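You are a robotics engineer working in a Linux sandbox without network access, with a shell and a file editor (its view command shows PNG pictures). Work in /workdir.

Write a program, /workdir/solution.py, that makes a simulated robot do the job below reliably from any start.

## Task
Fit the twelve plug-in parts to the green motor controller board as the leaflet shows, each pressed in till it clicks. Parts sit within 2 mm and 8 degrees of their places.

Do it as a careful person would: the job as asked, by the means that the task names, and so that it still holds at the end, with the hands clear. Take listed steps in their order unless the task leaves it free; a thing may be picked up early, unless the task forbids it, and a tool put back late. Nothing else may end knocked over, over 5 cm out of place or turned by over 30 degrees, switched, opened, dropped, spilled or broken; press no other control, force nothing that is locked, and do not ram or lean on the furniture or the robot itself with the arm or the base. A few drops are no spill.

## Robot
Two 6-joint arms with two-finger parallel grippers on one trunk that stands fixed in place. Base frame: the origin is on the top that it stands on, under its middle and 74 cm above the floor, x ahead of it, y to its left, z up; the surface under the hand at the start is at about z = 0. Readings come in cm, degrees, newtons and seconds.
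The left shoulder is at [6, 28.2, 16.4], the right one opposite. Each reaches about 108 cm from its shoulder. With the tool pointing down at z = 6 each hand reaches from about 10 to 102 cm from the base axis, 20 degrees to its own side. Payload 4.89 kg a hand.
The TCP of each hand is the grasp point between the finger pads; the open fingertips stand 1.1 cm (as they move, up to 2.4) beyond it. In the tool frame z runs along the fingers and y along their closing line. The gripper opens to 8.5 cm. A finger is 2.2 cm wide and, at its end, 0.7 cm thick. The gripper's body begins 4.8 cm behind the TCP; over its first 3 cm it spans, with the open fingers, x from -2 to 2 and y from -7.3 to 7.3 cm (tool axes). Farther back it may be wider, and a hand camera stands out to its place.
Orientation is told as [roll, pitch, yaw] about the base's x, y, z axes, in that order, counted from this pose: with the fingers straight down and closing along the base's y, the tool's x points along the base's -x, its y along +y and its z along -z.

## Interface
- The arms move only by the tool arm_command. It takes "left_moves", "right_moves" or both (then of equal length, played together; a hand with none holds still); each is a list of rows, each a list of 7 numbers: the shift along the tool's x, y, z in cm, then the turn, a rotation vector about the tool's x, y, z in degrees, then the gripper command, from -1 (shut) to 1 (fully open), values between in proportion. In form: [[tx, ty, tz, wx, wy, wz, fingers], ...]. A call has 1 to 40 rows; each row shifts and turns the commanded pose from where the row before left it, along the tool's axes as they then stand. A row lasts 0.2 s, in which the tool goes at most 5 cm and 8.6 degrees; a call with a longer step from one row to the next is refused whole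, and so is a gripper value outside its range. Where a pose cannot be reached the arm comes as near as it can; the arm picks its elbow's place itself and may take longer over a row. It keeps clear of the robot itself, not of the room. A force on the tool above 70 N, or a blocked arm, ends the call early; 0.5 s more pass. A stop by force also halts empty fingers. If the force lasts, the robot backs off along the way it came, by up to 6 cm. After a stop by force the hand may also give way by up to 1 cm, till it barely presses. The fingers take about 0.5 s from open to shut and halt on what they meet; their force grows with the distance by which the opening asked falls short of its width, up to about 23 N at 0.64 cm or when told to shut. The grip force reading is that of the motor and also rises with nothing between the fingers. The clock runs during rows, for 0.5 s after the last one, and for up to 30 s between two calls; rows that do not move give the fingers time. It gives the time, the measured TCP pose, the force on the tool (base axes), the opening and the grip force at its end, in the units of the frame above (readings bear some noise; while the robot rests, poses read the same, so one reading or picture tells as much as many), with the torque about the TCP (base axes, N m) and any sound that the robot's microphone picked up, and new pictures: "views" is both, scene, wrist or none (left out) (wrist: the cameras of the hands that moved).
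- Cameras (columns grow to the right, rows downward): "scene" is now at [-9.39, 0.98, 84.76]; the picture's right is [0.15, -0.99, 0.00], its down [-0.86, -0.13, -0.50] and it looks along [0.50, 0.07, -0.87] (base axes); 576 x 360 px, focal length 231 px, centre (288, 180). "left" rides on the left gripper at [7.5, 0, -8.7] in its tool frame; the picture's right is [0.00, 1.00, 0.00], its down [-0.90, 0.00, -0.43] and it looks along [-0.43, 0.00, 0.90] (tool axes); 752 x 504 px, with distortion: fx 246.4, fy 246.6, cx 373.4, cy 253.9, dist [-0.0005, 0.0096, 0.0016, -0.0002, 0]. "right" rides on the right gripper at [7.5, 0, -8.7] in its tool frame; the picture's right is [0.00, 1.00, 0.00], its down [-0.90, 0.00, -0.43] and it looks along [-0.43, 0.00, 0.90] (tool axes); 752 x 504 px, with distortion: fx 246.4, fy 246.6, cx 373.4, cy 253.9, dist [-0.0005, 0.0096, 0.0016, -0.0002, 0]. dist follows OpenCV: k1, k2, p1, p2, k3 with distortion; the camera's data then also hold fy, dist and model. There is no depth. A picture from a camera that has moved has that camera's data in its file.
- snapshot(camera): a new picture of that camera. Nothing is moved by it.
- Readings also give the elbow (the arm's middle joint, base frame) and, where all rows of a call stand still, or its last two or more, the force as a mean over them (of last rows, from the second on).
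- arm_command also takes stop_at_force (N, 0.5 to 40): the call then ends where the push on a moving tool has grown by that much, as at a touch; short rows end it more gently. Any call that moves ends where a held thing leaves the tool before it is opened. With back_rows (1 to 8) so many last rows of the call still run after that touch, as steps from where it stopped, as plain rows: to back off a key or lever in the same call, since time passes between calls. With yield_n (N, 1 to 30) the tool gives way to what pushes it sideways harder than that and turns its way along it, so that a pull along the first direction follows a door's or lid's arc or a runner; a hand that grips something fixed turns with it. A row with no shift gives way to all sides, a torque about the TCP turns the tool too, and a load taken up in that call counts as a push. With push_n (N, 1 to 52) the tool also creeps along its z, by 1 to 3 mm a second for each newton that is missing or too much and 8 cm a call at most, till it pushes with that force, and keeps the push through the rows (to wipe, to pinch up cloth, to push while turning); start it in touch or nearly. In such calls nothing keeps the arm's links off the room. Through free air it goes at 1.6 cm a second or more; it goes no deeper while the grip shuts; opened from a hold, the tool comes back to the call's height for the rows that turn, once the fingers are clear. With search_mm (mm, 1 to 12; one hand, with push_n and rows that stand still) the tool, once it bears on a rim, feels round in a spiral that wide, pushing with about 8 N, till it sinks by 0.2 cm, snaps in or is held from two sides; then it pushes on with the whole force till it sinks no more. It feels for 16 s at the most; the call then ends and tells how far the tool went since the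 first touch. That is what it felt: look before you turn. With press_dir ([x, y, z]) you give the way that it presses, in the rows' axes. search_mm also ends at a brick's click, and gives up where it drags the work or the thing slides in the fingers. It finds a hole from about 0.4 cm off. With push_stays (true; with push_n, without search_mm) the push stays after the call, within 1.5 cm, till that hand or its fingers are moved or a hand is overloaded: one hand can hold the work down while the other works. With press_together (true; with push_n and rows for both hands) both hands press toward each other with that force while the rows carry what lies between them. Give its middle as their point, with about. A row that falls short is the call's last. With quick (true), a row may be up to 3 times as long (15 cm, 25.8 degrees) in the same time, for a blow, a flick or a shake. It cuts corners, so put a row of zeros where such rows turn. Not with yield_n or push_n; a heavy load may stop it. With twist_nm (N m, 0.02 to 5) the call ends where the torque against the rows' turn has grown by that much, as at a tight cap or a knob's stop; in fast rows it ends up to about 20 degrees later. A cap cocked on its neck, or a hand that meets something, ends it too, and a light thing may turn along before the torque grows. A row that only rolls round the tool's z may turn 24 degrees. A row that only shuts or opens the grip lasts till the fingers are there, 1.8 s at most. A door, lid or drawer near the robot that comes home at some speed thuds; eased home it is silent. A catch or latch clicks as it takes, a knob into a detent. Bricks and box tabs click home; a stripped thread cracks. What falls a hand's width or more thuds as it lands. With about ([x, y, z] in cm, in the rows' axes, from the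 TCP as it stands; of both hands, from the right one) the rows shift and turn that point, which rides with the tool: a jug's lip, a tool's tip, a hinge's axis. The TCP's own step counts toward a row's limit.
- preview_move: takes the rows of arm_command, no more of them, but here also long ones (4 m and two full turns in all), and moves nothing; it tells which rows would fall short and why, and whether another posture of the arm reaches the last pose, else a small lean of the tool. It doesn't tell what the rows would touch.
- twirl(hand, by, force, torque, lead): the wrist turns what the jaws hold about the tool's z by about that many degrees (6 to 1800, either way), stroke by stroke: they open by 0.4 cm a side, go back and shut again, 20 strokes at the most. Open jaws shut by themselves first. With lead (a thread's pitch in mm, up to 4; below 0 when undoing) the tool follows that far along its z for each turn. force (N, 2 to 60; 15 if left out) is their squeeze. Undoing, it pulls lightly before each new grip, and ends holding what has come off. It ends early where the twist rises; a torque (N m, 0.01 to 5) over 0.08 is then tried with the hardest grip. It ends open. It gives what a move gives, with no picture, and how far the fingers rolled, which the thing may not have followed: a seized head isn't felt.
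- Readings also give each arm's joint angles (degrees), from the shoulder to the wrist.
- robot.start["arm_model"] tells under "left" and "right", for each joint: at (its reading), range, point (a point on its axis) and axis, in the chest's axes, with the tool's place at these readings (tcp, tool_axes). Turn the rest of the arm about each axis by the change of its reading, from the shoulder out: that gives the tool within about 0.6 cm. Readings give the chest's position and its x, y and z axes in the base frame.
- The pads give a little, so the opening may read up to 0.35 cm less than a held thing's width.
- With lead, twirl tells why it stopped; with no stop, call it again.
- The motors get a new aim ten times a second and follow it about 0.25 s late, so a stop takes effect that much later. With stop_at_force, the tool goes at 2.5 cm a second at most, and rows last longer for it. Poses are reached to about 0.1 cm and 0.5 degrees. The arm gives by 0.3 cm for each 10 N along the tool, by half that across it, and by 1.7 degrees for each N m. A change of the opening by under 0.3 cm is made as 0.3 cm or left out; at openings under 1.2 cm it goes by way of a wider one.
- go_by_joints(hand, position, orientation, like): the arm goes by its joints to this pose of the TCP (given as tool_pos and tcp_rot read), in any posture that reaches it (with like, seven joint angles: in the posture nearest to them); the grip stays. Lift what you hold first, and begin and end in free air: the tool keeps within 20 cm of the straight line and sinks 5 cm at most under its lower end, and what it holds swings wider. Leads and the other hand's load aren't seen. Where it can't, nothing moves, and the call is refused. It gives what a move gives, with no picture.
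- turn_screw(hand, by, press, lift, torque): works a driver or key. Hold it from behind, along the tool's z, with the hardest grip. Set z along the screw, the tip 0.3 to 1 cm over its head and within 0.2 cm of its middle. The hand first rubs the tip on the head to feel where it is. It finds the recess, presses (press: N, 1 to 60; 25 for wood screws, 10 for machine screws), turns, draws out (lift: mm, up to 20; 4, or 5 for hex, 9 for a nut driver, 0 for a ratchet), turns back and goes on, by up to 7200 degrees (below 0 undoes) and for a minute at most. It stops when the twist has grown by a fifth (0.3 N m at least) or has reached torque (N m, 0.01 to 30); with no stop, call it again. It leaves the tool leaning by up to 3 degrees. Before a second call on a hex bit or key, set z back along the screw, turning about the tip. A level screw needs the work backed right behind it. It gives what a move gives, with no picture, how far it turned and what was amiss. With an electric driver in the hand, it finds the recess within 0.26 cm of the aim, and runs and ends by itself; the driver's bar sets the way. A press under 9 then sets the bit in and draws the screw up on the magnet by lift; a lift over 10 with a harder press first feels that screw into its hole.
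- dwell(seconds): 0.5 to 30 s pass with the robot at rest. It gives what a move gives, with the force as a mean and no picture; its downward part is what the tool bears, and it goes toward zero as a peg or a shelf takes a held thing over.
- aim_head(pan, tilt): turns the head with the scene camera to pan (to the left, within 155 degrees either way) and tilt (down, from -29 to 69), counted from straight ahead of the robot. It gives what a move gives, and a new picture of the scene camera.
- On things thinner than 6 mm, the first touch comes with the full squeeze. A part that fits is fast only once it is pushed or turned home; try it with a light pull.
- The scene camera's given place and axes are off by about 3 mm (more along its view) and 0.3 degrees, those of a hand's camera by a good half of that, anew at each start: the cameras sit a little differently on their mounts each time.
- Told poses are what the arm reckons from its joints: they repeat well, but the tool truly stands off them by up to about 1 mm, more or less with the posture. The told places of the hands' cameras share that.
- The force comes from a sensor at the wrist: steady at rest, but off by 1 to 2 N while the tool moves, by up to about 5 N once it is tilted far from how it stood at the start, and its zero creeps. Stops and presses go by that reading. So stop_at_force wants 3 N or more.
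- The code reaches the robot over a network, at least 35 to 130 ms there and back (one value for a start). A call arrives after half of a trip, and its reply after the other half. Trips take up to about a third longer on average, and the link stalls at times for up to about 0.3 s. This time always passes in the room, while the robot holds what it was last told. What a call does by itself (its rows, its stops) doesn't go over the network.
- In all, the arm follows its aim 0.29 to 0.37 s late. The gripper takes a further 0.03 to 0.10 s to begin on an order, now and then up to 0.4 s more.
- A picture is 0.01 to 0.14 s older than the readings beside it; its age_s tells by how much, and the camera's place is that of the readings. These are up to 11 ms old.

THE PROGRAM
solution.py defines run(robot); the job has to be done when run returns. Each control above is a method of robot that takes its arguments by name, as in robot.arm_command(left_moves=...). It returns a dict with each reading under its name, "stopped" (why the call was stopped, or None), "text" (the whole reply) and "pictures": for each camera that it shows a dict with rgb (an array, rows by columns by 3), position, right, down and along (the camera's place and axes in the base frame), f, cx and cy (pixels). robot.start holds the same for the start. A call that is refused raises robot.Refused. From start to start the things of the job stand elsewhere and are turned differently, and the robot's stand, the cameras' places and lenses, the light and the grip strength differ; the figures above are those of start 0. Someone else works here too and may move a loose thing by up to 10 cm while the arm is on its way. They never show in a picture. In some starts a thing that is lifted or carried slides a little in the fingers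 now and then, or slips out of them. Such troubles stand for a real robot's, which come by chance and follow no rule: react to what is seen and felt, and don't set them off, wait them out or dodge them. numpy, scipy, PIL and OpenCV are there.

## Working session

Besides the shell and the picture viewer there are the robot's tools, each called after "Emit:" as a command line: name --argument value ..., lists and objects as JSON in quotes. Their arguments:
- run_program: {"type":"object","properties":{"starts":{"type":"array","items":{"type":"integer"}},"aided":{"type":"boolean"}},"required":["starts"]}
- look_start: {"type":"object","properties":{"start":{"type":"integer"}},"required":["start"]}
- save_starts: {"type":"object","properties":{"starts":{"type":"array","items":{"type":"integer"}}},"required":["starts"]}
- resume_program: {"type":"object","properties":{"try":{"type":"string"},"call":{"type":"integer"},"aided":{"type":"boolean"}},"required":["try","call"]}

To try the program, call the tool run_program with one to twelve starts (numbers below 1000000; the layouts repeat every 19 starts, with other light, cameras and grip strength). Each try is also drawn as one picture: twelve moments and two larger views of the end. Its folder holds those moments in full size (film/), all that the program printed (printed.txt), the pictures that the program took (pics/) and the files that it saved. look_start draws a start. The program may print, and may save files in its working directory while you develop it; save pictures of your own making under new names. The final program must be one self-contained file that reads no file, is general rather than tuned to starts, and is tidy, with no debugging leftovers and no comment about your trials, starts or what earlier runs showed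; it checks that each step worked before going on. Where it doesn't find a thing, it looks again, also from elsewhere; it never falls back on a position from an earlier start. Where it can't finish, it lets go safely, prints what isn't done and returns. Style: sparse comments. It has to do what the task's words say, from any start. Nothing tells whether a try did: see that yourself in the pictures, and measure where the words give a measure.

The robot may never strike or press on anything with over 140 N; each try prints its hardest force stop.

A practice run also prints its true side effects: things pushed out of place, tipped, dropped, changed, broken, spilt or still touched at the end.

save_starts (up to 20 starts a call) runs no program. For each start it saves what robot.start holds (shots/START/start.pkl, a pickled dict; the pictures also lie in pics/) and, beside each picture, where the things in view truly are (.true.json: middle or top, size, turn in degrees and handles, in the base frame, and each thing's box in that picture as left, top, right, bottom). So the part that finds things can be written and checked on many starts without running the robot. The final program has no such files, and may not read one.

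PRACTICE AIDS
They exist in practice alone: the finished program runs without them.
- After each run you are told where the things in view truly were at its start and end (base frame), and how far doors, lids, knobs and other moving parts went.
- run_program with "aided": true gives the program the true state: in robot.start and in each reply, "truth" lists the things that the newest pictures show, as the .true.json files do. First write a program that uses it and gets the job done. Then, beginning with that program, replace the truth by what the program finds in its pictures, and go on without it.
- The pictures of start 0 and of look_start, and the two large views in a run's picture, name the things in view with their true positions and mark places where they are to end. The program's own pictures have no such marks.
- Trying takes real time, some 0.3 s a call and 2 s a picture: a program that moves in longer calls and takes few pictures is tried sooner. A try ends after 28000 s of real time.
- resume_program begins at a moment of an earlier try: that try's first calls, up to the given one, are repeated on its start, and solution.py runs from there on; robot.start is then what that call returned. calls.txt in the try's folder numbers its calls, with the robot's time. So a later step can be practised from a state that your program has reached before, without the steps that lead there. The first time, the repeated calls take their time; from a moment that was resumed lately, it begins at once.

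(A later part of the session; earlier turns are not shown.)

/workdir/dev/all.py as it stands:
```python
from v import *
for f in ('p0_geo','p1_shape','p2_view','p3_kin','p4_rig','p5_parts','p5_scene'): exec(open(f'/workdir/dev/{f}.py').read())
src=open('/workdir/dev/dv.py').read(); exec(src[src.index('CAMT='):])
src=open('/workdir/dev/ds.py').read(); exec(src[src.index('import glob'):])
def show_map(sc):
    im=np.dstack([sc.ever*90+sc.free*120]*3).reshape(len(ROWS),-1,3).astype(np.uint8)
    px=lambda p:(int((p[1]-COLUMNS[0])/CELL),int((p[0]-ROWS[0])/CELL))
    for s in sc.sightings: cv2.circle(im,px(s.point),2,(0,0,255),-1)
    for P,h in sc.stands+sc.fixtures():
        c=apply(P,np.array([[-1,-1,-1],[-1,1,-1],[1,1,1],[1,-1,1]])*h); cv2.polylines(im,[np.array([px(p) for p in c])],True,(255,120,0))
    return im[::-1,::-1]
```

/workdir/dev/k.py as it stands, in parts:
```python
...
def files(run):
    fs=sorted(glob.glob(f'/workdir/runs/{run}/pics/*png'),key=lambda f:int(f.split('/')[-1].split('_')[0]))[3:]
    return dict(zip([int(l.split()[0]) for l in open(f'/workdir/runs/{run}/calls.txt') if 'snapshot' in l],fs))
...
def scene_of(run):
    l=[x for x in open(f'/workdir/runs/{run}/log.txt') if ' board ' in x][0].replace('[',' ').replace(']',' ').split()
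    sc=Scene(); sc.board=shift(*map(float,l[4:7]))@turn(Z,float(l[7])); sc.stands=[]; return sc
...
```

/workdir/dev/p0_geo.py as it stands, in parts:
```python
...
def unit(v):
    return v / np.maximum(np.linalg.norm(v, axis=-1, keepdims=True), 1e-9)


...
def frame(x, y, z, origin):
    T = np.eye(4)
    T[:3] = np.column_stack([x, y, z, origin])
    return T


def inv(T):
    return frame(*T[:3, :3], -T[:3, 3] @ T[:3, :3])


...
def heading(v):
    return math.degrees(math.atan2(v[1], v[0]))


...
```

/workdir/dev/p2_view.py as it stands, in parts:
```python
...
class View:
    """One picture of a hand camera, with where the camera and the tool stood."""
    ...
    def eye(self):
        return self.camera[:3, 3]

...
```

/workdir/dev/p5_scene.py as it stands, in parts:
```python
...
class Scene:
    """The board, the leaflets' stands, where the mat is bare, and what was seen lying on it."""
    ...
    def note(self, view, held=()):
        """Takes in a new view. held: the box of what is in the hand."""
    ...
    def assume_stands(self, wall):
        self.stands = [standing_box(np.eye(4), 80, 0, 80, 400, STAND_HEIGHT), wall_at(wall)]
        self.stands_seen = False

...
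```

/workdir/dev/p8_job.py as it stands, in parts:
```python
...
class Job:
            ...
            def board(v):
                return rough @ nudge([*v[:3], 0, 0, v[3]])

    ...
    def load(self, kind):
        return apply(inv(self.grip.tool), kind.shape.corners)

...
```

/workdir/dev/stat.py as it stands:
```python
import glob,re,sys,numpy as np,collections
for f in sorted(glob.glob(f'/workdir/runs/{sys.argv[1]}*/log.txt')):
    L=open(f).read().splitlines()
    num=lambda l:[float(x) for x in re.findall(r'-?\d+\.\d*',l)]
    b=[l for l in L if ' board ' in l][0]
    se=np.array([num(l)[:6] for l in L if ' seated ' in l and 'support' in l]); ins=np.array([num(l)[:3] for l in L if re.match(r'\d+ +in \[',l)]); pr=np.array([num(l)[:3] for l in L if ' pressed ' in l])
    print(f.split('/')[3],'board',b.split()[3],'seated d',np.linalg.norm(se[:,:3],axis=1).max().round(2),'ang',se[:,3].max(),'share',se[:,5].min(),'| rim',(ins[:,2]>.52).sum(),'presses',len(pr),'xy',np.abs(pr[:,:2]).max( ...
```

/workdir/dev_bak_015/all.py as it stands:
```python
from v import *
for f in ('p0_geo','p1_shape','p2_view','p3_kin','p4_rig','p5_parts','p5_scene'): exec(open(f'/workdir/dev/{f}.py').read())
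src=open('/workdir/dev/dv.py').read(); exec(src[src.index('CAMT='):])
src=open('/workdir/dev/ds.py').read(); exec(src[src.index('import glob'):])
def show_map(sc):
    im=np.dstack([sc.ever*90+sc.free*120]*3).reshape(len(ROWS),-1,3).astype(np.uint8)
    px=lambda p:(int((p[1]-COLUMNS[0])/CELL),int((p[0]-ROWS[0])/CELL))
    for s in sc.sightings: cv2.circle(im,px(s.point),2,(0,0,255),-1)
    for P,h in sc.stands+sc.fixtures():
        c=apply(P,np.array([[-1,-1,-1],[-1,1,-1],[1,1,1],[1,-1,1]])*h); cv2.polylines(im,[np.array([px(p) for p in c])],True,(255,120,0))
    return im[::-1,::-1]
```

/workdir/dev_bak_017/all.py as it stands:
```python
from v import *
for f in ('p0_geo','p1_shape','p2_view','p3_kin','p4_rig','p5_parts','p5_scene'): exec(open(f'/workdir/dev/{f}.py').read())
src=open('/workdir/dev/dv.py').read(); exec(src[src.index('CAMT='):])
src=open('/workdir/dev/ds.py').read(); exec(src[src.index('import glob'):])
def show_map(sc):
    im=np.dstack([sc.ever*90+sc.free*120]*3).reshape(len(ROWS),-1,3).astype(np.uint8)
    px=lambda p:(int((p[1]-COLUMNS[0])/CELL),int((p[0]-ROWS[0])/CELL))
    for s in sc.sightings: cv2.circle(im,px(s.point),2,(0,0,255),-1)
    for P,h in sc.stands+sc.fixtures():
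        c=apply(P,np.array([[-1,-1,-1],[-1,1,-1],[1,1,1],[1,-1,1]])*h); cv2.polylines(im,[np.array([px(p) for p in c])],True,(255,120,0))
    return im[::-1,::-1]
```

```bash
cd /workdir/runs/021_start32; head -2 log.txt | cut -c1-220; sed -n 3,40p log.txt | cut -c1-170; echo ...; grep -n "terminal block [0-9]\|fuse [0-9]" log.txt; python ../../dev/stat.py 021 | cut -c1-130
```

```text
42 foot 44.4 [(-21, 21), (62, 130)]
85 board 10 0.3 [27.39 -0.08 -0.  ] -89.92 [[-0.04, -0.04, -0.26, -0.06, 0.36, 0.09], [-0.0, -0.04, 0.1, -0.14, 0.02, 0.02]]
101 grey terminal block 173.9
105   look left [23.6 22.9  1. ] up [ 0.  1. -0.] margin 1.6 [0.93] 0.44
109   look left [23.6 22.9  0.7] up [ 0.  1. -0.] margin 1.8 [0.93, 0.54] 0.23
116   pick left tilt 0 w 1.68 to [ 0.  1. -0.] share 0.75 support 0.27 gap [0.03 0.55]
123   held [-0.11  0.02 -0.01  0.03 -0.04 -0.  ] 0.15
128   held [ 0.    0.06 -0.    0.01 -0.02  0.03] 0.11
131   put [31.42 22.77  0.67] tilt 0 dz -0.03
138   look left [31.3 22.5  1. ] up [-0.  1. -0.] margin 1.5 [0.9] 0.41
142   look left [31.3 22.4  0.7] up [ 0.  1. -0.] margin 1.9 [0.9, 0.55] 0.27
149   pick left tilt 45 w 1.68 to [0. 0. 1.] share 0.88 support 0.42 gap [0.13 0.02]
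156   held [-0.01 -0.06 -0.    0.13 -1.5  -0.12] 0.35
161   held [-0.06 -0.01 -0.01 -0.01  0.47 -0.  ] 0.23
164   put [32.13 23.79  0.93] tilt 45 dz -0.11
171   look left [31.9 23.7  1. ] up [ 0.  1. -0.] margin 0.1 [0.71] 0.26
175   look left [32.  24.   0.7] up [-1.  0.  0.] margin 0.1 [0.61, 0.72] 0.2
179   look left [31.9 23.8  0.8] up [-0.  1. -0.] margin 0.2 [0.67, 0.45, 0.5] 0.2
183   look left [32.  24.   0.7] up [ 0.  1. -0.] margin 0.0 [0.44, 0.43, 0.59, 0.68] 0.12
187   look left [32.  24.   0.7] up [0. 1. 0.] margin 0.1 [0.48, 0.5, 0.53, 0.59, 0.48] 0.13
194   pick left tilt 45 w 1.68 to [-0. -0.  1.] share 0.5 support 0.11 gap [0.05 0.39]
201   held [ 0.06  0.03  0.01 -0.   -0.07  0.04] 0.15
206   held [ 0.06  0.02  0.02 -0.03 -0.87  0.04] 0.2
209   put [33.32 22.89  0.84] tilt 44 dz -0.2
216   look left [32.8 22.4  1. ] up [ 1. -0.  0.] margin 0.0 [0.82] 0.23
220   look left [32.8 22.4  0.8] up [ 0.  1. -0.] margin 0.9 [0.66, 0.64] 0.15
224   look left [32.8 22.6  0.7] up [ 0.  1. -0.] margin 0.2 [0.64, 0.65, 0.56] 0.14
228   look left [32.8 22.6  0.7] up [0. 1. 0.] margin 0.6 [0.61, 0.53, 0.7, 0.68] 0.1
232   look left [33.  22.7  0.7] up [ 0.  1. -0.] margin 1.2 [0.69, 0.61, 0.59, 0.52, 0.68] 0.12
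239   pick left tilt 45 w 1.68 to [0. 0. 1.] share 0.62 support 0.12 gap [0.2  0.41]
246   held [-0.03  0.02 -0.01  0.    0.05  0.02] 0.08
251   held [ 0.01 -0.    0.   -0.    0.01 -0.  ] 0.05
254   put [31.33 24.34  1.34] tilt 45 dz 0.3
261   look left [31.1 24.4  1. ] up [ 0. -0.  1.] margin 0.5 [0.8] 0.42
265   look left [31.2 24.7  1. ] up [ 0. -0.  1.] margin 0.5 [0.64, 0.73] 0.28
269   look left [31.  24.3  1. ] up [-1.  0. -0.] margin 0.0 [0.42, 0.65, 0.81] 0.14
273   look left [31.5 24.3  0.8] up [ 0. -0. -1.] margin 0.1 [0.54, 0.62, 0.82, 0.63] 0.13
277   look left [31.5 24.5  1. ] up [-0.  1. -0.] margin 0.3 [0.42, 0.58, 0.68, 0.39, 0.58] 0.12
284   pick left tilt 45 w 1.68 to [-0.  0.  1.] share 0.59 support 0.1 gap [0.07 2.93]
291   held [-0.02 -0.01 -0.   -0.01  0.04 -0.  ] 0.11
...
3:101 grey terminal block 173.9
127:4795 orange terminal block 1925.0
233:5335 green terminal block 2880.2
655:7472 yellow fuse 6614.0
697:7611 pink fuse 6857.3
021_start1007 board 0.39 seated d 0.12 ang 1.4 share 0.48 | rim 2 presses 12 xy 0.29 looks 52 puts 12 snatch 1 ! 1 208
021_start1008 board 0.34 seated d 0.18 ang 1.4 share 0.4 | rim 2 presses 13 xy 0.41 looks 73 puts 12 snatch 1 ! 5 306
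021_start1009 board 0.53 seated d 0.13 ang 1.3 share 0.44 | rim 2 presses 12 xy 0.17 looks 48 puts 9 snatch 0 ! 3 195
021_start1010 board 0.47 seated d 0.08 ang 1.1 share 0.51 | rim 0 presses 12 xy 0.13 looks 65 puts 15 snatch 3 ! 4 273
021_start1011 board 0.55 seated d 0.16 ang 1.5 share 0.5 | rim 0 presses 12 xy 0.11 looks 53 puts 13 snatch 1 ! 0 213
021_start1012 board 0.51 seated d 0.14 ang 1.1 share 0.48 | rim 5 presses 14 xy 0.44 looks 59 puts 16 snatch 2 ! 5 238
021_start32 board 0.3 seated d 0.28 ang 2.9 share 0.32 | rim 12 presses 18 xy 0.46 looks 375 puts 79 snatch 0 ! 8 1796
021_start33 board 0.51 seated d 0.08 ang 1.6 share 0.42 | rim 1 presses 12 xy 0.18 looks 49 puts 12 snatch 0 ! 0 194
021_start34 board 0.53 seated d 0.13 ang 2.2 share 0.48 | rim 0 presses 12 xy 0.06 looks 44 puts 8 snatch 0 ! 0 185
021_start35 board 0.45 seated d 0.19 ang 2.5 share 0.55 | rim 2 presses 12 xy 0.28 looks 43 puts 8 snatch 0 ! 0 169
021_start36 board 0.5 seated d 0.11 ang 1.4 share 0.4 | rim 1 presses 12 xy 0.19 looks 44 puts 8 snatch 0 ! 0 185
021_start37 board 0.56 seated d 0.12 ang 1.3 share 0.48 | rim 0 presses 12 xy 0.17 looks 47 puts 11 snatch 0 ! 0 184
```

```bash
cd /workdir/dev; cat > cb.py <<'E'
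from k import *
import json
CM=frame((0,1,0),unit(np.array((-.9,0,-.43))),unit(np.array((-.43,0,.9))),(7.5,0,-8.7))
def vw(f):
    d=json.load(open(f[:-4]+'.json')); d['rgb']=cv2.imread(f)[:,:,::-1]
    cam=frame(d['right'],d['down'],d['along'],d['position'])
    v=View(d,cam@inv(CM),8.5,np.eye(4)); v.hand=f[:-4].split('_')[-1]; return v
def calviews(run):
    L=open(f'/workdir/runs/{run}/log.txt').read().splitlines()
    a=int([l for l in L if ' foot ' in l][0].split()[0]); b=int([l for l in L if ' board ' in l][0].split()[0])
    fs=files(run); return [vw(fs[n]) for n in sorted(fs) if n<=a],[vw(fs[n]) for n in sorted(fs) if a<n<=b]
def rough_of(views):
    sc=Scene(); sc.assume_stands(60)
    for v in views: sc.note(v)
    return min(map(board_outline, views), key=lambda found: found[0])
RUNS=[r.split('/')[-1] for r in sorted(glob.glob('/workdir/runs/0*')) if ' board ' in open(r+'/log.txt').read()]
E
cat > t8.py <<'E'
from cb import *
import shutil,os
D={}
for run in RUNS:
    a,b=calviews(run); e,R=rough_of(a)
    l=[x for x in open(f'/workdir/runs/{run}/log.txt') if ' board ' in x][0]
    sc=scene_of(run); t=np.array([round((sc.board[0,3]-2.8)/5)*5+2.8,round(sc.board[1,3]/5)*5,0])
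    print(run,l.split()[3],'rough',round(e,1),(R[:3,3]-t)[:2].round(2),round(heading(R[:3,0])%180-90,1),'fit',(sc.board[:3,3]-t)[:2].round(2),l[l.index('[['):].strip().replace(',',''))
    D[run]=R,t
pickle.dump(D,open('rough.pkl','wb'))
E
python t8.py
```

```text
Traceback (most recent call last):
  File "/workdir/dev/t8.py", line 5, in <module>
    a,b=calviews(run); e,R=rough_of(a)
        ~~~~~~~~^^^^^
  File "/workdir/dev/cb.py", line 10, in calviews
    a=int([l for l in L if ' foot ' in l][0].split()[0]); b=int([l for l in L if ' board ' in l][0].split()[0])
          ~~~~~~~~~~~~~~~~~~~~~~~~~~~~~~~^^^
IndexError: list index out of range
```

```bash
cd /workdir/dev; ls; cat cb.py; cat t8.py; grep -n "def measure_board" -A110 p8_job.py
```

```text
B4.pkl
all.py
ba.py
bfit.py
build.py
cal.pkl
cal.py
cb.py
col.pkl
col.py
colfit.py
colfit2.py
d1.py
ds.py
dv.py
e1.py
e2.py
e3.py
e4.py
e5.py
e6.py
e7.py
e8.py
ed.py
held.pkl
inst_display.pkl
inst_driver.pkl
inst_green.pkl
inst_grey.pkl
inst_knob.pkl
inst_orange.pkl
inst_pink.pkl
inst_processor.pkl
inst_relay.pkl
inst_yellow.pkl
k.py
lay.py
lib0.py
lint.py
mk.py
o.txt
o0.txt
o1.txt
p0_geo.py
p1_shape.py
p2_view.py
p3_kin.py
p4_rig.py
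p5_parts.py
p5_scene.py
p6_move.py
p7_grasp.py
p8_job.py
p9_dev.py
pfit.py
rec.pkl
sol_014.py
stat.py
t.py
t10.py
t11.py
t2.py
t3.py
t4.py
t5.py
t6.py
t7.py
t8.py
t9.py
v.py
x1.py
from k import *
import json
CM=frame((0,1,0),unit(np.array((-.9,0,-.43))),unit(np.array((-.43,0,.9))),(7.5,0,-8.7))
def vw(f):
    d=json.load(open(f[:-4]+'.json')); d['rgb']=cv2.imread(f)[:,:,::-1]
    cam=frame(d['right'],d['down'],d['along'],d['position'])
    v=View(d,cam@inv(CM),8.5,np.eye(4)); v.hand=f[:-4].split('_')[-1]; return v
def calviews(run):
    L=open(f'/workdir/runs/{run}/log.txt').read().splitlines()
    a=int([l for l in L if ' foot ' in l][0].split()[0]); b=int([l for l in L if ' board ' in l][0].split()[0])
    fs=files(run); return [vw(fs[n]) for n in sorted(fs) if n<=a],[vw(fs[n]) for n in sorted(fs) if a<n<=b]
def rough_of(views):
    sc=Scene(); sc.assume_stands(60)
    for v in views: sc.note(v)
    return min(map(board_outline, views), key=lambda found: found[0])
RUNS=[r.split('/')[-1] for r in sorted(glob.glob('/workdir/runs/0*')) if ' board ' in open(r+'/log.txt').read()]
from cb import *
import shutil,os
D={}
for run in RUNS:
    a,b=calviews(run); e,R=rough_of(a)
    l=[x for x in open(f'/workdir/runs/{run}/log.txt') if ' board ' in x][0]
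    sc=scene_of(run); t=np.array([round((sc.board[0,3]-2.8)/5)*5+2.8,round(sc.board[1,3]/5)*5,0])
    print(run,l.split()[3],'rough',round(e,1),(R[:3,3]-t)[:2].round(2),round(heading(R[:3,0])%180-90,1),'fit',(sc.board[:3,3]-t)[:2].round(2),l[l.index('[['):].strip().replace(',',''))
    D[run]=R,t
pickle.dump(D,open('rough.pkl','wb'))
54:    def measure_board(self):
55-        """Finds the board's pose, and how each hand's camera sits on its mount, from close views."""
56-        rig, scene = self.rig, self.scene
57-        shots = []
58-        for hand in HANDS[::-1]:
59-            for height, yaw, back in ((15, 0, 0), (10, 90, 0), (10, -90, 0), (10, 0, 2), (13, 150, 3)):
60-                pose = tool_pose(scene.board[:3, 3] + (-back, 0, height), yaw)
61-                if self.pilot.slack(hand, [pose], hand_balls(OPEN))[0] > 1.5 and self.pilot.bring(hand, pose, OPEN):
62-                    shots.append((hand, self.pilot.look(hand)))
63-        if not shots:
64-            raise Trouble('the board cannot be looked at')
65-        views = [view for _, view in shots]
66-
67-        def attempt(rough):
68-            def board(v):
69-                return rough @ nudge([*v[:3], 0, 0, v[3]])
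70-
71-            def place(v, i):
72-                mount = v[4:16].reshape(2, 6)[HANDS.index(shots[i][0])]
73-                return inv(views[i].camera @ nudge(mount) @ shift(*v[16 + 3 * i:19 + 3 * i])) @ board(v)
74-
75-            sigma = [0.5, 0.5, 0.03, 2] + [0.2, 0.2, 0.2, 0.25, 0.25, 0.25] * 2 + [0.03] * 3 * len(views)
76-            v, support = fit_edges(BOARD, views, place, sigma, (8, 8, 6, 4, 3, 2, 2, 1.5))
77-            return support, board(v), v[4:16].reshape(2, 6)
78-
79-        support, scene.board, mounts = max((attempt(scene.board @ turn(Z, a)) for a in (0, 180)), key=lambda a: a[0])
80-        print('board', len(shots), round(support, 2), scene.board[:3, 3].round(2), round(heading(scene.board[:3, 0]), 2), mounts.round(2).tolist())  # dev
81-        if support < 0.25:
82-            raise Trouble('the board was not made out')
83-        rig.mount = {hand: rig.mount[hand] @ nudge(mount) for hand, mount in zip(HANDS, mounts)}
84-
85-    def view_board(self):
86-        """Records of how the whole board looks from four sides."""
87-        pilot, records = self.pilot, []
88-        for _ in range(4):
89-            view = pilot.look_at(self.scene.board[:3, 3] + RIM * Z, [record.view for record in records], BOARD_LOOKS)
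90-            records.append(Record(pilot.hand, self.rig.joints(other(pilot.hand))[0], view))
91-        return records
92-
93-    # ---- finding a part
94-
95-    def likeliest(self, kind, tried, limit):
96-        def cost(sighting):
97-            aside = np.linalg.norm(sighting.point - self.scene.board[:3, 3])
98-            rival = min(misfit(k, sighting) for k in self.kinds)
99-            return (misfit(kind, sighting) / math.sqrt(kind.areas.sum()) + 0.5 * (misfit(kind, sighting) - rival)
100-                    + max(0.0, aside - 50) / 15 + (self.scene.room_at(sighting.point)[0] < 0.7) * 0.3)
101-
102-        fresh = [s for s in self.scene.sightings if all(np.linalg.norm(s.point - point) > 2 for point in tried)]
103-        best = min(fresh, key=cost, default=None)
104-        return best if best is not None and cost(best) < limit else None
105-
106-    def glance(self, point):
107-        self.scene.start_afresh()
108-        with contextlib.suppress(Trouble):
109-            self.pilot.look_at(np.r_[point[:2], 1.0], stances=WIDE_LOOKS)
110-
111-    def locate(self, kind):
112-        """Examines the likely things in turn; where none is the part, looks about, farther and farther."""
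113-        tried = []
114-        vantages = lattice([8, 22, 36, 50], self.scene.board[1, 3] + np.arange(-40, 41, 20), [1.0])
115-        start = self.last_seen
116-        for count in range(len(vantages) + 2):
117-            if count == 1:
118-                start = self.last_seen
119-                self.glance(start)
120-            elif count > 1:
121-                self.glance(sorted(vantages, key=lambda point: np.linalg.norm(point - start))[count - 2])
122-            while sighting := self.likeliest(kind, tried, min(0.6 + 0.05 * count, 1.2)):
123-                tried.append(sighting.point)
124-                if len(tried) == 1:
125-                    self.last_seen = sighting.point
126-                part = self.examine(kind, sighting.point)
127-                if part:
128-                    self.last_seen = part.centre
129-                    return part
130-        raise Lost(f'no {kind.name} was found')
131-
132-    def examine(self, kind, point):
133-        """Looks at a thing from several sides till its pose is plain. None if it is not of this kind, or gone."""
134-        views, part = [], None
135-        lookalikes = [k for k in self.kinds if k is not kind and not (k.areas + kind.areas)[2:].any()]
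136-        self.scene.start_afresh()
137-        for _ in range(5):
138-            try:
139-                view = self.pilot.look_at(point, views)
140-            except Trouble:
141-                return part
142-            near = [s for s in blobs(view) if np.linalg.norm(s.point - point) < 2.2]
143-            if near and not views:
144-                point = min(near, key=lambda s: misfit(kind, s)).point
145-            views.append(view)
146-            pose, score, support, margin = recognise(kind, views, point)
147-            print('  look', self.pilot.hand, point.round(1), 'up', pose[2, :3].round(1), 'margin', round(margin, 1), [round(share(kind, [v], pose), 2) for v in views], round(support, 2))  # dev
148-            keep('look', kind, views, pose)  # dev
149-            part = Part(kind, pose, views)
150-            if (share(kind, views, pose) + support < 0.6 or self.scene.room_at(part.centre)[0] < 0.0
151-                    or len(views) < 3 and any(recognise(k, views, point).score > score + 1 for k in lookalikes)):
152-                return None
153-            point = part.centre
154-            if len(views) > 1 and margin > 0.7 * math.sqrt(kind.areas.sum()):
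155-                break
156-        return part
157-
158-    # ---- holding a part
159-
160-    def pick(self, part, seat):
161-        """Takes the part with the best grip that can be reached, and lifts it. Returns whether there was one."""
162-        rig, pilot, kind = self.rig, self.pilot, part.kind
163-        for grip in itertools.islice(self.planner.grips(part, seat), 12):
164-            hand, opening, pose = grip.hand, spread(grip.width), part.pose @ grip.tool
```

```bash
cd /workdir/dev; cat p2_view.py
```

```text
# ---------------------------------------------------------------- pictures


@functools.lru_cache(maxsize=4)
def ray_map(width, height, fx, fy, cx, cy, *dist):
    K = np.array([[fx, 0, cx], [0, fy, cy], [0, 0, 1.0]])
    pixels = lattice(np.arange(height), np.arange(width))[:, None, ::-1].astype(float)
    flat = cv2.undistortPoints(pixels, K, np.array(dist)).reshape(height, width, 2)
    return np.dstack([flat, np.ones((height, width))])


class View:
    """One picture of a hand camera, with where the camera and the tool stood."""

    def __init__(self, picture, tool, opening, mount):
        self.rgb = picture['rgb'].astype(np.float32)
        self.size = np.array(self.rgb.shape[1::-1])
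        self.focal = np.array([picture['f'], picture.get('fy', picture['f'])])
        self.centre = np.array([picture['cx'], picture['cy']])
        self.dist = np.array(picture.get('dist', np.zeros(5)), float)
        self.lens = ray_map(*self.size, *self.focal, *self.centre, *self.dist)
        self.camera = frame(picture['right'], picture['down'], picture['along'], picture['position']) @ mount
        self.tool, self.gripper = tool, gripper_outline(opening)
        self.classes = self.clear = None
        self.blockers = []

    @property
    def eye(self):
        return self.camera[:3, 3]

    def pixels(self, local):
        x, y = (local[:, :2] / np.maximum(local[:, 2:], 0.5)).T
        k1, k2, p1, p2, k3 = self.dist
        r = x * x + y * y
        s = 1 + r * (k1 + r * (k2 + r * k3))
        bent = np.column_stack([x * s + 2 * p1 * x * y + p2 * (r + 2 * x * x),
                                y * s + p1 * (r + 2 * y * y) + 2 * p2 * x * y])
        return bent * self.focal + self.centre

    def project(self, points):
        return self.pixels(apply(inv(self.camera), np.atleast_2d(points)))

    def at(self, image, pixels):
        u = np.clip(np.rint(pixels).astype(int), 0, self.size - 1)
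        return image[u[..., 1], u[..., 0]]

    def rays(self, pixels):
        return self.at(self.lens, pixels) @ self.camera[:3, :3].T

    def on_plane(self, pixels, height):
        rays = self.rays(pixels)
        return self.eye + rays * ((height - self.eye[2]) / np.minimum(rays[:, 2:], -1e-3))

    def sees(self, points, border=3):
        """Which points lie in the picture, and neither behind the gripper nor in line with a blocker."""
        points = np.atleast_2d(points)
        u = self.project(points)
        seen = ((u > border) & (u < self.size - 1 - border)).all(1) & ((points - self.eye) @ self.camera[:3, 2] > 1)
        seen &= ~strikes(self.blockers, self.eye, points - self.eye)
        local = inv(self.tool)
        eye = apply(local, self.eye)
        seen[seen] = self.gripper.cast(eye, apply(local, points[seen]) - eye)[0] > 0.995
        return seen


def sample(image, pixels):
    u = np.asarray(pixels, np.float32)
    return cv2.remap(image, u[..., 0], u[..., 1], cv2.INTER_CUBIC, borderMode=cv2.BORDER_REPLICATE)


EDGE_COLOURS = np.array([[0.25, 0.4, 0.2], [1.0, -1.0, 0.0], [0.35, 0.35, -0.7]], np.float32)


def find_edges(view, shape, local, reach):
    """Seeks the picture's edge across each visible edge point of a shape at the pose local (camera frame)."""
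    index = shape.visible_edges(inv(local)[:3, 3])
    index = index[view.sees(apply(view.camera @ local, shape.points[index]), reach + 2)]
    if not len(index):
        return index, np.zeros((0, 2)), np.zeros((0, 2)), np.zeros(0)
    points = shape.points[index]
    u = view.pixels(apply(local, points))
    along = view.pixels(apply(local, points + 0.01 * shape.tangents[index])) - u
    extent = np.minimum(np.linalg.norm(along, axis=1) * 100 * (local[2, 3] / view.focal[0]), 1)
    along = unit(along)
    across = along[:, ::-1] * (1, -1)
    steps = np.arange(-reach - 1, reach + 1.01, 0.5)
    line = u[:, None] + steps[:, None] * across[:, None]
    colours = sum(sample(view.rgb, line + s * along[:, None]) for s in (-1, 0, 1)) @ EDGE_COLOURS.T / 3
    slope = np.linalg.norm(colours[:, 2:] - colours[:, :-2], axis=2)
    inner = slope[:, 1:-1]
    peaks = inner * (inner >= slope[:, :-2]) * (inner >= slope[:, 2:])
    best = (peaks * np.exp(-(steps[2:-2] / reach) ** 2)).argmax(1)
    rows = np.arange(len(u))
    a, b, c = (slope[rows, best + k] for k in range(3))
    offset = steps[best + 2] + 0.5 * np.clip((c - a) / (2 * (2 * b - a - c) + 1e-6), -0.5, 0.5)
    strength = peaks[rows, best] ** 2
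    return index, u + offset[:, None] * across, across, extent * strength / (strength + 7 ** 2)


def fit_edges(shape, views, place, sigma, reaches=(4, 3, 2, 2, 1.5), start=None):
    """Finds the values v (priors sigma) that lay the shape's edges on the pictures'.

    place(v, i) is the shape's pose in the camera frame of view i. Returns v and the share of edges that were met.
    """
    sigma = np.asarray(sigma, float)
    v = np.zeros(len(sigma)) if start is None else np.array(start, float)
    support = 0.0
    for reach in reaches:
        found = [find_edges(view, shape, place(v, i), reach) for i, view in enumerate(views)]
        weight = np.concatenate([f[3] for f in found])
        if len(weight) < 10:
            return v, 0.0

        def misses(values):
            return np.concatenate([((view.pixels(apply(place(values, i), shape.points[f[0]])) - f[1]) * f[2]).sum(1)
                                   for i, (view, f) in enumerate(zip(views, found))])

        r = misses(v)
        J = np.column_stack([(misses(v + 1e-3 * e) - r) / 1e-3 for e in np.eye(len(v))])
        step = np.zeros(len(v))
        for _ in range(5):
            w = weight / (1 + ((r + J @ step) / (0.25 * reach)) ** 2) ** 2
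            step = -np.linalg.solve(J.T @ (J * w[:, None]) + np.diag(sigma ** -2), J.T @ (w * r) + v / sigma ** 2)
        v = v + step
        support = float(np.mean(weight * np.exp(-((r + J @ step) / 0.7) ** 2)))
    return v, support


# ---------------------------------------------------------------- colours

# Colours are log(R/G) and log(B/G), counted from those of the mat nearby. NEUTRAL is where grey lies then.
NEUTRAL = np.array([0.11, 0.065], np.float32)
GREY_AND_WARM = np.column_stack([unit(NEUTRAL), unit(NEUTRAL)[::-1] * (1, -1)])
HUES = {'red': 1, 'pink': 22, 'purple': 61, 'blue': 118, 'green': -141, 'screen': -98, 'yellow': -82, 'orange': -50}
CLASSES = ['mat', 'shade', 'pale', 'dim', 'black', *HUES]
BACKDROP = ['pale', 'dim', 'black', 'green']
MAT, SHADE, PALE, DIM, BLACK = range(5)
HUE_CLASS = 5 + np.abs(wrap(np.arange(361)[:, None] - np.array(list(HUES.values())))).argmin(1)


def votes(paint):
    """How much each class of pixel speaks for this paint."""
    if paint in HUES:
        return [-1, -1, -0.4, -0.4, -0.4] + [max(-0.7, 1 - abs(wrap(hue - HUES[paint])) / 25) for hue in HUES.values()]
    plain = {'black': [-1, -0.3, -0.6, 0.4, 1], 'label': [0, 0.3, 1, 1, 0]}.get(paint, [-0.8, -0.1, 1, 0.7, -0.3])
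    return plain + [-0.7] * len(HUES)


def classify(view, hidden):
    """Sorts the view's pixels into CLASSES, and marks as clear those with neither the gripper nor hidden rays."""
    r, g, b = np.moveaxis(np.log(cv2.GaussianBlur(view.rgb, (0, 0), 0.7) + 6), 2, 0)
    colour = np.dstack([r - g, b - g, (r + 2 * g + b) / 4])
    small = cv2.resize(colour, tuple(view.size // 4), interpolation=cv2.INTER_AREA)
    pixels = 4 * lattice(*map(np.arange, small.shape[:2]))[:, ::-1] + 2
    table = view.on_plane(pixels, 0)
    clear = (view.sees(table, -2) & ~hidden(view.rays(pixels))).reshape(small.shape[:2])
    near = clear & (np.linalg.norm((table - view.eye)[:, :2], axis=1) < 15 + view.eye[2]).reshape(clear.shape)

    def likeness(tint, spread):
        offset = (small[..., :2] - tint) @ GREY_AND_WARM
        return np.exp(-0.5 * ((offset[..., 0] / spread) ** 2 + (offset[..., 1] / (spread + 0.025)) ** 2))

    mean = np.array([-0.13, -0.1, 0.0])
    for spread in (0.08, 0.05, 0.03, 0.02, 0.02, 0.02):
        weight = (near + 1e-4) * likeness(mean[:2], spread) + 1e-12
        mean = (small * weight[..., None]).sum((0, 1)) / weight.sum()
    weight = likeness(mean[:2], 0.02) * (small[..., 2] > mean[2] - 1.2) * (clear + 0.05)
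    total = cv2.GaussianBlur(np.dstack([small * weight[..., None], weight]).astype(np.float32), (0, 0), 6)
    mat = (total[..., :3] + 0.02 * mean) / (total[..., 3:] + 0.02)
    mat[..., :2] -= ((mat - mean)[..., :2] @ GREY_AND_WARM[:, :1]) * GREY_AND_WARM[:, 0] * 0.6
    colour -= cv2.resize(mat.astype(np.float32), tuple(view.size))

    light, chroma = colour[..., 2], colour[..., :2] - NEUTRAL
    greyness = colour[..., :2] @ NEUTRAL / (NEUTRAL @ NEUTRAL)
    strength, hue = cv2.cartToPolar(chroma[..., 0], chroma[..., 1], angleInDegrees=True)
    view.classes = np.select([strength > 0.28 + 0.1 * np.clip(-light - 0.5, 0, 1), light < -0.8,
                              (greyness > 0.45) & (light < -0.45), greyness > 0.45, light < -0.3],
                             [HUE_CLASS[hue.astype(int)], BLACK, DIM, PALE, SHADE], MAT).astype(np.uint8)
    view.clear = cv2.resize(clear.astype(np.uint8), tuple(view.size), interpolation=cv2.INTER_NEAREST) > 0
```

```bash
cd /workdir/dev; sed -i "s/if ' board ' in open(r+'\/log.txt').read()\]/if ' board ' in open(r+'\/log.txt').read() and ' foot ' in open(r+'\/log.txt').read()]/" cb.py; sed -n 1,54p p8_job.py; grep -n "def board_outline" -A45 p5_scene.py p5_parts.py p8_job.py; time python t8.py
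```

```text
# ---------------------------------------------------------------- the job

PRESS, HARD_PRESS = 34.0, 45.0
BOARD_CLEARANCE = 7.0
BOARD_LOOKS = ((-10, 10, -3), (-5, 12, 0), (-20, 14, -3))
Record = namedtuple('Record', 'hand parking view')


class Lost(Trouble):
    """A part is nowhere to be seen."""


class Job:
    def __init__(self, robot):
        self.rig, self.scene = Rig(robot), Scene()
        self.pilot = Pilot(self.rig, self.scene)
        self.planner = Planner(self.pilot)
        self.plan = plan_of_assembly()
        self.kinds = list(dict.fromkeys(kind for kind, _, _ in self.plan))
        self.grip = self.picked = self.last_seen = None
        self.records, self.missed = [], []
        self.board_in_doubt = self.unconfirmed = False

    # ---- getting to know the table

    def survey(self):
        rig, scene, pilot = self.rig, self.scene, self.pilot
        for hand in HANDS:
            rig.move(hand, [raised(rig.aim[hand], STAND_HEIGHT + 6)])
        for hand in HANDS * 2:
            centres, radii = place_balls(hand, rig.aim[hand][None], rig.joints(hand), hand_balls(OPEN))
            scene.assume_stands(max(54, (centres[..., 0] + radii).max() + 1))
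            pilot.park(hand)
        views = []
        for stances in (((30, 40, 0, -12), (28, 14, 0, -8), (26, 14, -140, 0), (32, 28, 170, 0)),
                        ((38, 4, -30, 0), (38, 25, 40, 0), (20, 20, 20, -15))):
            for hand, (x, y, yaw, pitch) in itertools.product(HANDS, stances):
                side = -SIDE[hand]
                if pilot.bring(hand, tool_pose((x, side * y, STAND_HEIGHT + 5), side * yaw, pitch), OPEN):
                    views.append(pilot.look(hand))
            error, board = min(map(board_outline, views), key=lambda found: found[0], default=(99, None))
            if error < 3:
                break
        else:
            raise Trouble('the board was not found')
        scene.board = board
        scene.find_stands()
        self.measure_board()
        scene.sightings = []
        for view in views:
            scene.note(view)
        self.records = self.view_board()

    def measure_board(self):
p5_scene.py:52:def board_outline(view):
p5_scene.py-53-    """(how far from the board's size, pose) of the green patch that is most like the board."""
p5_scene.py-54-    best = 99.0, None
p5_scene.py-55-    green = (view.classes == CLASSES.index('green')).astype(np.uint8)
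p5_scene.py-56-    for contour in cv2.findContours(green, cv2.RETR_EXTERNAL, cv2.CHAIN_APPROX_NONE)[0]:
p5_scene.py-57-        (x, y), (width, depth), angle = cv2.minAreaRect(view.on_plane(contour[:, 0], PCB)[:, :2].astype(np.float32))
p5_scene.py-58-        error = np.abs(np.sort([width, depth]) - BOARD.size[1::-1]).sum()
p5_scene.py-59-        if error < best[0]:
p5_scene.py-60-            best = error, shift(x, y) @ turn(Z, angle + 90 * (width < depth))
p5_scene.py-61-    return best
p5_scene.py-62-
p5_scene.py-63-
p5_scene.py-64-def changes(before, view):
p5_scene.py-65-    """Where the view differs from an earlier one that was taken from the same place."""
p5_scene.py-66-    pixels = lattice(*map(np.arange, view.size[::-1]))[:, ::-1]
p5_scene.py-67-    source = before.project(view.on_plane(pixels, RIM)).reshape(*view.size[::-1], 2)
p5_scene.py-68-    old, new = (np.log(cv2.GaussianBlur(rgb, (0, 0), 1.0) + 12) for rgb in (sample(before.rgb, source), view.rgb))
p5_scene.py-69-    new -= np.median(new - old, (0, 1))
p5_scene.py-70-
p5_scene.py-71-    def tones(image):
p5_scene.py-72-        return np.dstack([image[..., 0] - image[..., 1], image[..., 2] - image[..., 1], 0.45 * image.mean(2)])
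p5_scene.py-73-
p5_scene.py-74-    old, new, near = tones(old), tones(new), np.ones((3, 3))
p5_scene.py-75-    beyond = np.maximum(np.maximum(new - cv2.dilate(old, near), cv2.erode(old, near) - new), 0)
p5_scene.py-76-    mask = cv2.morphologyEx((np.linalg.norm(beyond, axis=2) > 0.15).astype(np.uint8), cv2.MORPH_OPEN, near)
p5_scene.py-77-    mask = cv2.morphologyEx(mask, cv2.MORPH_CLOSE, np.ones((7, 7)))
p5_scene.py-78-    for contour in cv2.findContours(mask, cv2.RETR_EXTERNAL, cv2.CHAIN_APPROX_SIMPLE)[0]:
p5_scene.py-79-        cv2.fillPoly(mask, [contour], 1)
p5_scene.py-80-    return cv2.dilate(mask, near) > 0
p5_scene.py-81-
p5_scene.py-82-
p5_scene.py-83-class Scene:
p5_scene.py-84-    """The board, the leaflets' stands, where the mat is bare, and what was seen lying on it."""
p5_scene.py-85-
p5_scene.py-86-    def __init__(self):
p5_scene.py-87-        self.free, self.lately, self.ever = np.zeros((3, len(CELLS)), bool)
p5_scene.py-88-        self.board = None
p5_scene.py-89-        self.fitted, self.sightings = [], []
p5_scene.py-90-        self.stands = []
p5_scene.py-91-        self.stands_seen = False
p5_scene.py-92-
p5_scene.py-93-    def fixtures(self, fine=False):
p5_scene.py-94-        """Boxes round the holder, the board and the fitted parts; if fine, with one for each socket."""
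p5_scene.py-95-        if self.board is None:
p5_scene.py-96-            return []
p5_scene.py-97-        sizes = [(0, 0, 26.2, 16.9, 0.5), (9.4, -4.9, 3.2, 4.4, 4), (3.4, -4.8, 0.7, 0.7, 4.4)]
017_start11 0.52 rough 0.3 [ 0.07 -0.31] -0.1 fit [ 0.05 -0.04] [[0.07 -0.1 0.24 -0.02 -0.02 0.05] [0.11 -0.05 0.02 -0.01 0.0 -0.15]]
017_start13 0.5 rough 0.2 [-0.3  -0.03] -0.3 fit [-0.1  -0.02] [[0.09 -0.01 0.09 -0.17 -0.04 -0.07] [-0.02 -0.05 0.41 -0.23 0.06 0.02]]
017_start9 0.56 rough 0.2 [ 0.17 -0.1 ] 0.0 fit [-0.05  0.02] [[0.22 -0.17 -0.04 0.09 -0.09 -0.06] [-0.0 0.0 0.09 -0.26 0.05 0.11]]
019_start17 0.46 rough 0.2 [-0.25 -0.15] 0.2 fit [-0.06 -0.01] [[0.09 -0.09 0.08 -0.24 0.09 -0.13] [-0.01 -0.16 0.01 -0.11 -0.17 -0.1]]
019_start18 0.53 rough 0.1 [ 0.15 -0.41] -0.1 fit [-0.03 -0.06] [[0.06 0.01 0.09 -0.21 -0.34 0.03] [0.04 0.09 -0.17 -0.24 -0.08 -0.16]]
019_start19 0.52 rough 0.1 [-0.37  0.11] 0.0 fit [-0.08 -0.02] [[0.17 0.11 0.21 -0.09 -0.16 0.04] [0.05 -0.05 -0.08 -0.14 0.0 -0.09]]
019_start20 0.43 rough 0.2 [-0.02  0.18] -0.2 fit [-0.02  0.04] [[-0.15 0.07 -0.01 0.02 0.09 0.12] [-0.1 -0.05 0.24 0.04 -0.01 -0.08]]
019_start21 0.45 rough 0.0 [ 0.18 -0.43] 0.1 fit [-0.01 -0.04] [[-0.14 -0.09 0.05 -0.22 -0.09 0.01] [-0.07 0.14 -0.32 -0.13 -0.12 -0.01]]
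019_start22 0.47 rough 0.1 [-0.22 -0.17] 0.1 fit [-0.01 -0.04] [[-0.04 0.13 -0.16 -0.04 0.18 0.03] [-0.05 -0.02 -0.1 -0.07 -0.07 0.1]]
019_start23 0.54 rough 0.0 [0.12 0.13] -0.2 fit [ 0.08 -0.06] [[-0.03 0.05 -0.51 -0.17 0.09 0.14] [0.11 0.05 0.04 -0.05 -0.05 -0.04]]
019_start24 0.44 rough 0.2 [-0.29 -0.27] 0.1 fit [-0.06 -0.07] [[0.15 0.08 0.11 -0.12 -0.04 0.08] [-0.03 -0.06 0.07 -0.22 -0.07 0.0]]
020_start23 0.54 rough 0.0 [0.09 0.17] -0.0 fit [ 0.07 -0.05] [[-0.05 0.07 -0.52 -0.14 0.15 0.15] [0.11 0.05 0.05 -0.02 -0.04 -0.04]]
020_start25 0.51 rough 0.2 [-0.08 -0.06] -0.1 fit [ 0.06 -0.02] [[0.18 0.04 0.49 -0.17 -0.2 -0.02] [-0.06 0.18 -0.07 -0.01 0.05 -0.04]]
020_start26 0.53 rough 0.1 [0.24 0.17] 0.1 fit [ 0.04 -0.05] [[0.09 0.13 0.03 -0.15 -0.11 0.12] [0.12 0.11 -0.01 -0.02 0.07 -0.07]]
020_start27 0.47 rough 0.1 [0.43 0.04] 0.2 fit [0.11 0.05] [[0.06 -0.21 -0.25 0.05 -0.07 0.04] [-0.01 -0.09 0.01 -0.17 0.17 0.11]]
020_start28 0.55 rough 0.3 [-0.09  0.07] 0.0 fit [ 0.02 -0.01] [[-0.0 0.02 0.38 -0.11 0.14 -0.05] [0.11 0.02 -0.03 -0.13 -0.18 0.02]]
020_start29 0.53 rough 0.2 [-0.19 -0.04] -0.0 fit [-0.01 -0.09] [[-0.07 0.11 0.12 -0.1 -0.05 -0.07] [0.23 -0.08 0.23 0.01 -0.09 -0.12]]
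020_start30 0.45 rough 0.1 [-0.31  0.07] -0.4 fit [-0.08  0.03] [[0.05 0.03 0.02 -0.13 -0.04 -0.05] [0.12 -0.09 -0.15 -0.05 0.1 0.1]]
020_start31 0.48 rough 0.2 [-0.04  0.  ] 0.2 fit [-0.03 -0.06] [[0.1 -0.07 -0.01 -0.26 -0.11 0.02] [0.03 0.02 -0.01 -0.09 -0.08 -0.15]]
021_start1007 0.39 rough 0.0 [-0.07 -0.19] -0.3 fit [ 0.09 -0.01] [[0.01 -0.12 -0.16 0.1 0.03 -0.12] [0.21 0.01 0.14 0.09 -0.17 0.04]]
021_start1008 0.34 rough 0.3 [0.32 0.45] -0.0 fit [0.01 0.08] [[0.12 0.07 -0.55 -0.13 -0.25 0.07] [0.03 0.03 0.23 0.07 -0.02 0.25]]
021_start1009 0.53 rough 0.0 [-0.35  0.28] 0.1 fit [-0.04  0.  ] [[0.05 0.14 0.06 -0.08 -0.12 -0.03] [0.05 -0.07 -0.19 0.07 -0.03 -0.1]]
021_start1010 0.47 rough 0.2 [ 0.   -0.25] -0.2 fit [-0.04 -0.11] [[-0.13 0.03 0.04 0.02 0.13 -0.06] [0.03 -0.11 0.02 -0.2 -0.13 0.01]]
021_start1011 0.55 rough 0.2 [-0.15  0.4 ] -0.2 fit [0.   0.02] [[0.11 -0.05 0.26 -0.06 0.25 0.02] [0.13 -0.06 0.18 0.04 -0.13 0.09]]
021_start1012 0.51 rough 0.1 [-0.22  0.21] 0.0 fit [-0.08  0.02] [[0.04 0.05 -0.1 -0.2 -0.12 -0.13] [0.1 0.03 0.28 -0.05 -0.06 0.06]]
021_start32 0.3 rough 0.1 [-0.59 -0.15] -0.1 fit [-0.41 -0.08] [[-0.04 -0.04 -0.26 -0.06 0.36 0.09] [-0.0 -0.04 0.1 -0.14 0.02 0.02]]
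021_start33 0.51 rough 0.1 [-0.05  0.08] -0.2 fit [ 0.03 -0.04] [[0.09 0.05 0.13 -0.06 0.04 0.01] [0.07 -0.13 -0.14 -0.02 -0.13 -0.14]]
021_start34 0.53 rough 0.2 [-0.08 -0.17] -0.2 fit [-0.03  0.07] [[-0.07 0.04 0.3 0.13 -0.13 -0.03] [0.06 -0.11 -0.14 -0.17 0.04 -0.0]]
021_start35 0.45 rough 0.1 [-0.21  0.54] -0.2 fit [-0.07  0.22] [[-0.08 0.18 -0.21 0.11 0.12 0.01] [0.03 0.02 -0.05 -0.04 -0.03 0.06]]
021_start36 0.5 rough 0.0 [ 0.06 -0.17] 0.1 fit [ 0.14 -0.05] [[0.06 -0.0 -0.17 0.08 -0.09 0.06] [-0.04 -0.04 0.33 0.09 0.15 0.05]]
021_start37 0.56 rough 0.1 [-0.38 -0.17] -0.1 fit [-0.07 -0.05] [[0.23 -0.01 0.15 -0.27 -0.13 -0.12] [-0.01 -0.12 0.08 -0.26 -0.08 -0.14]]
real	0m34.355s
user	0m52.186s
sys	0m0.670s
```

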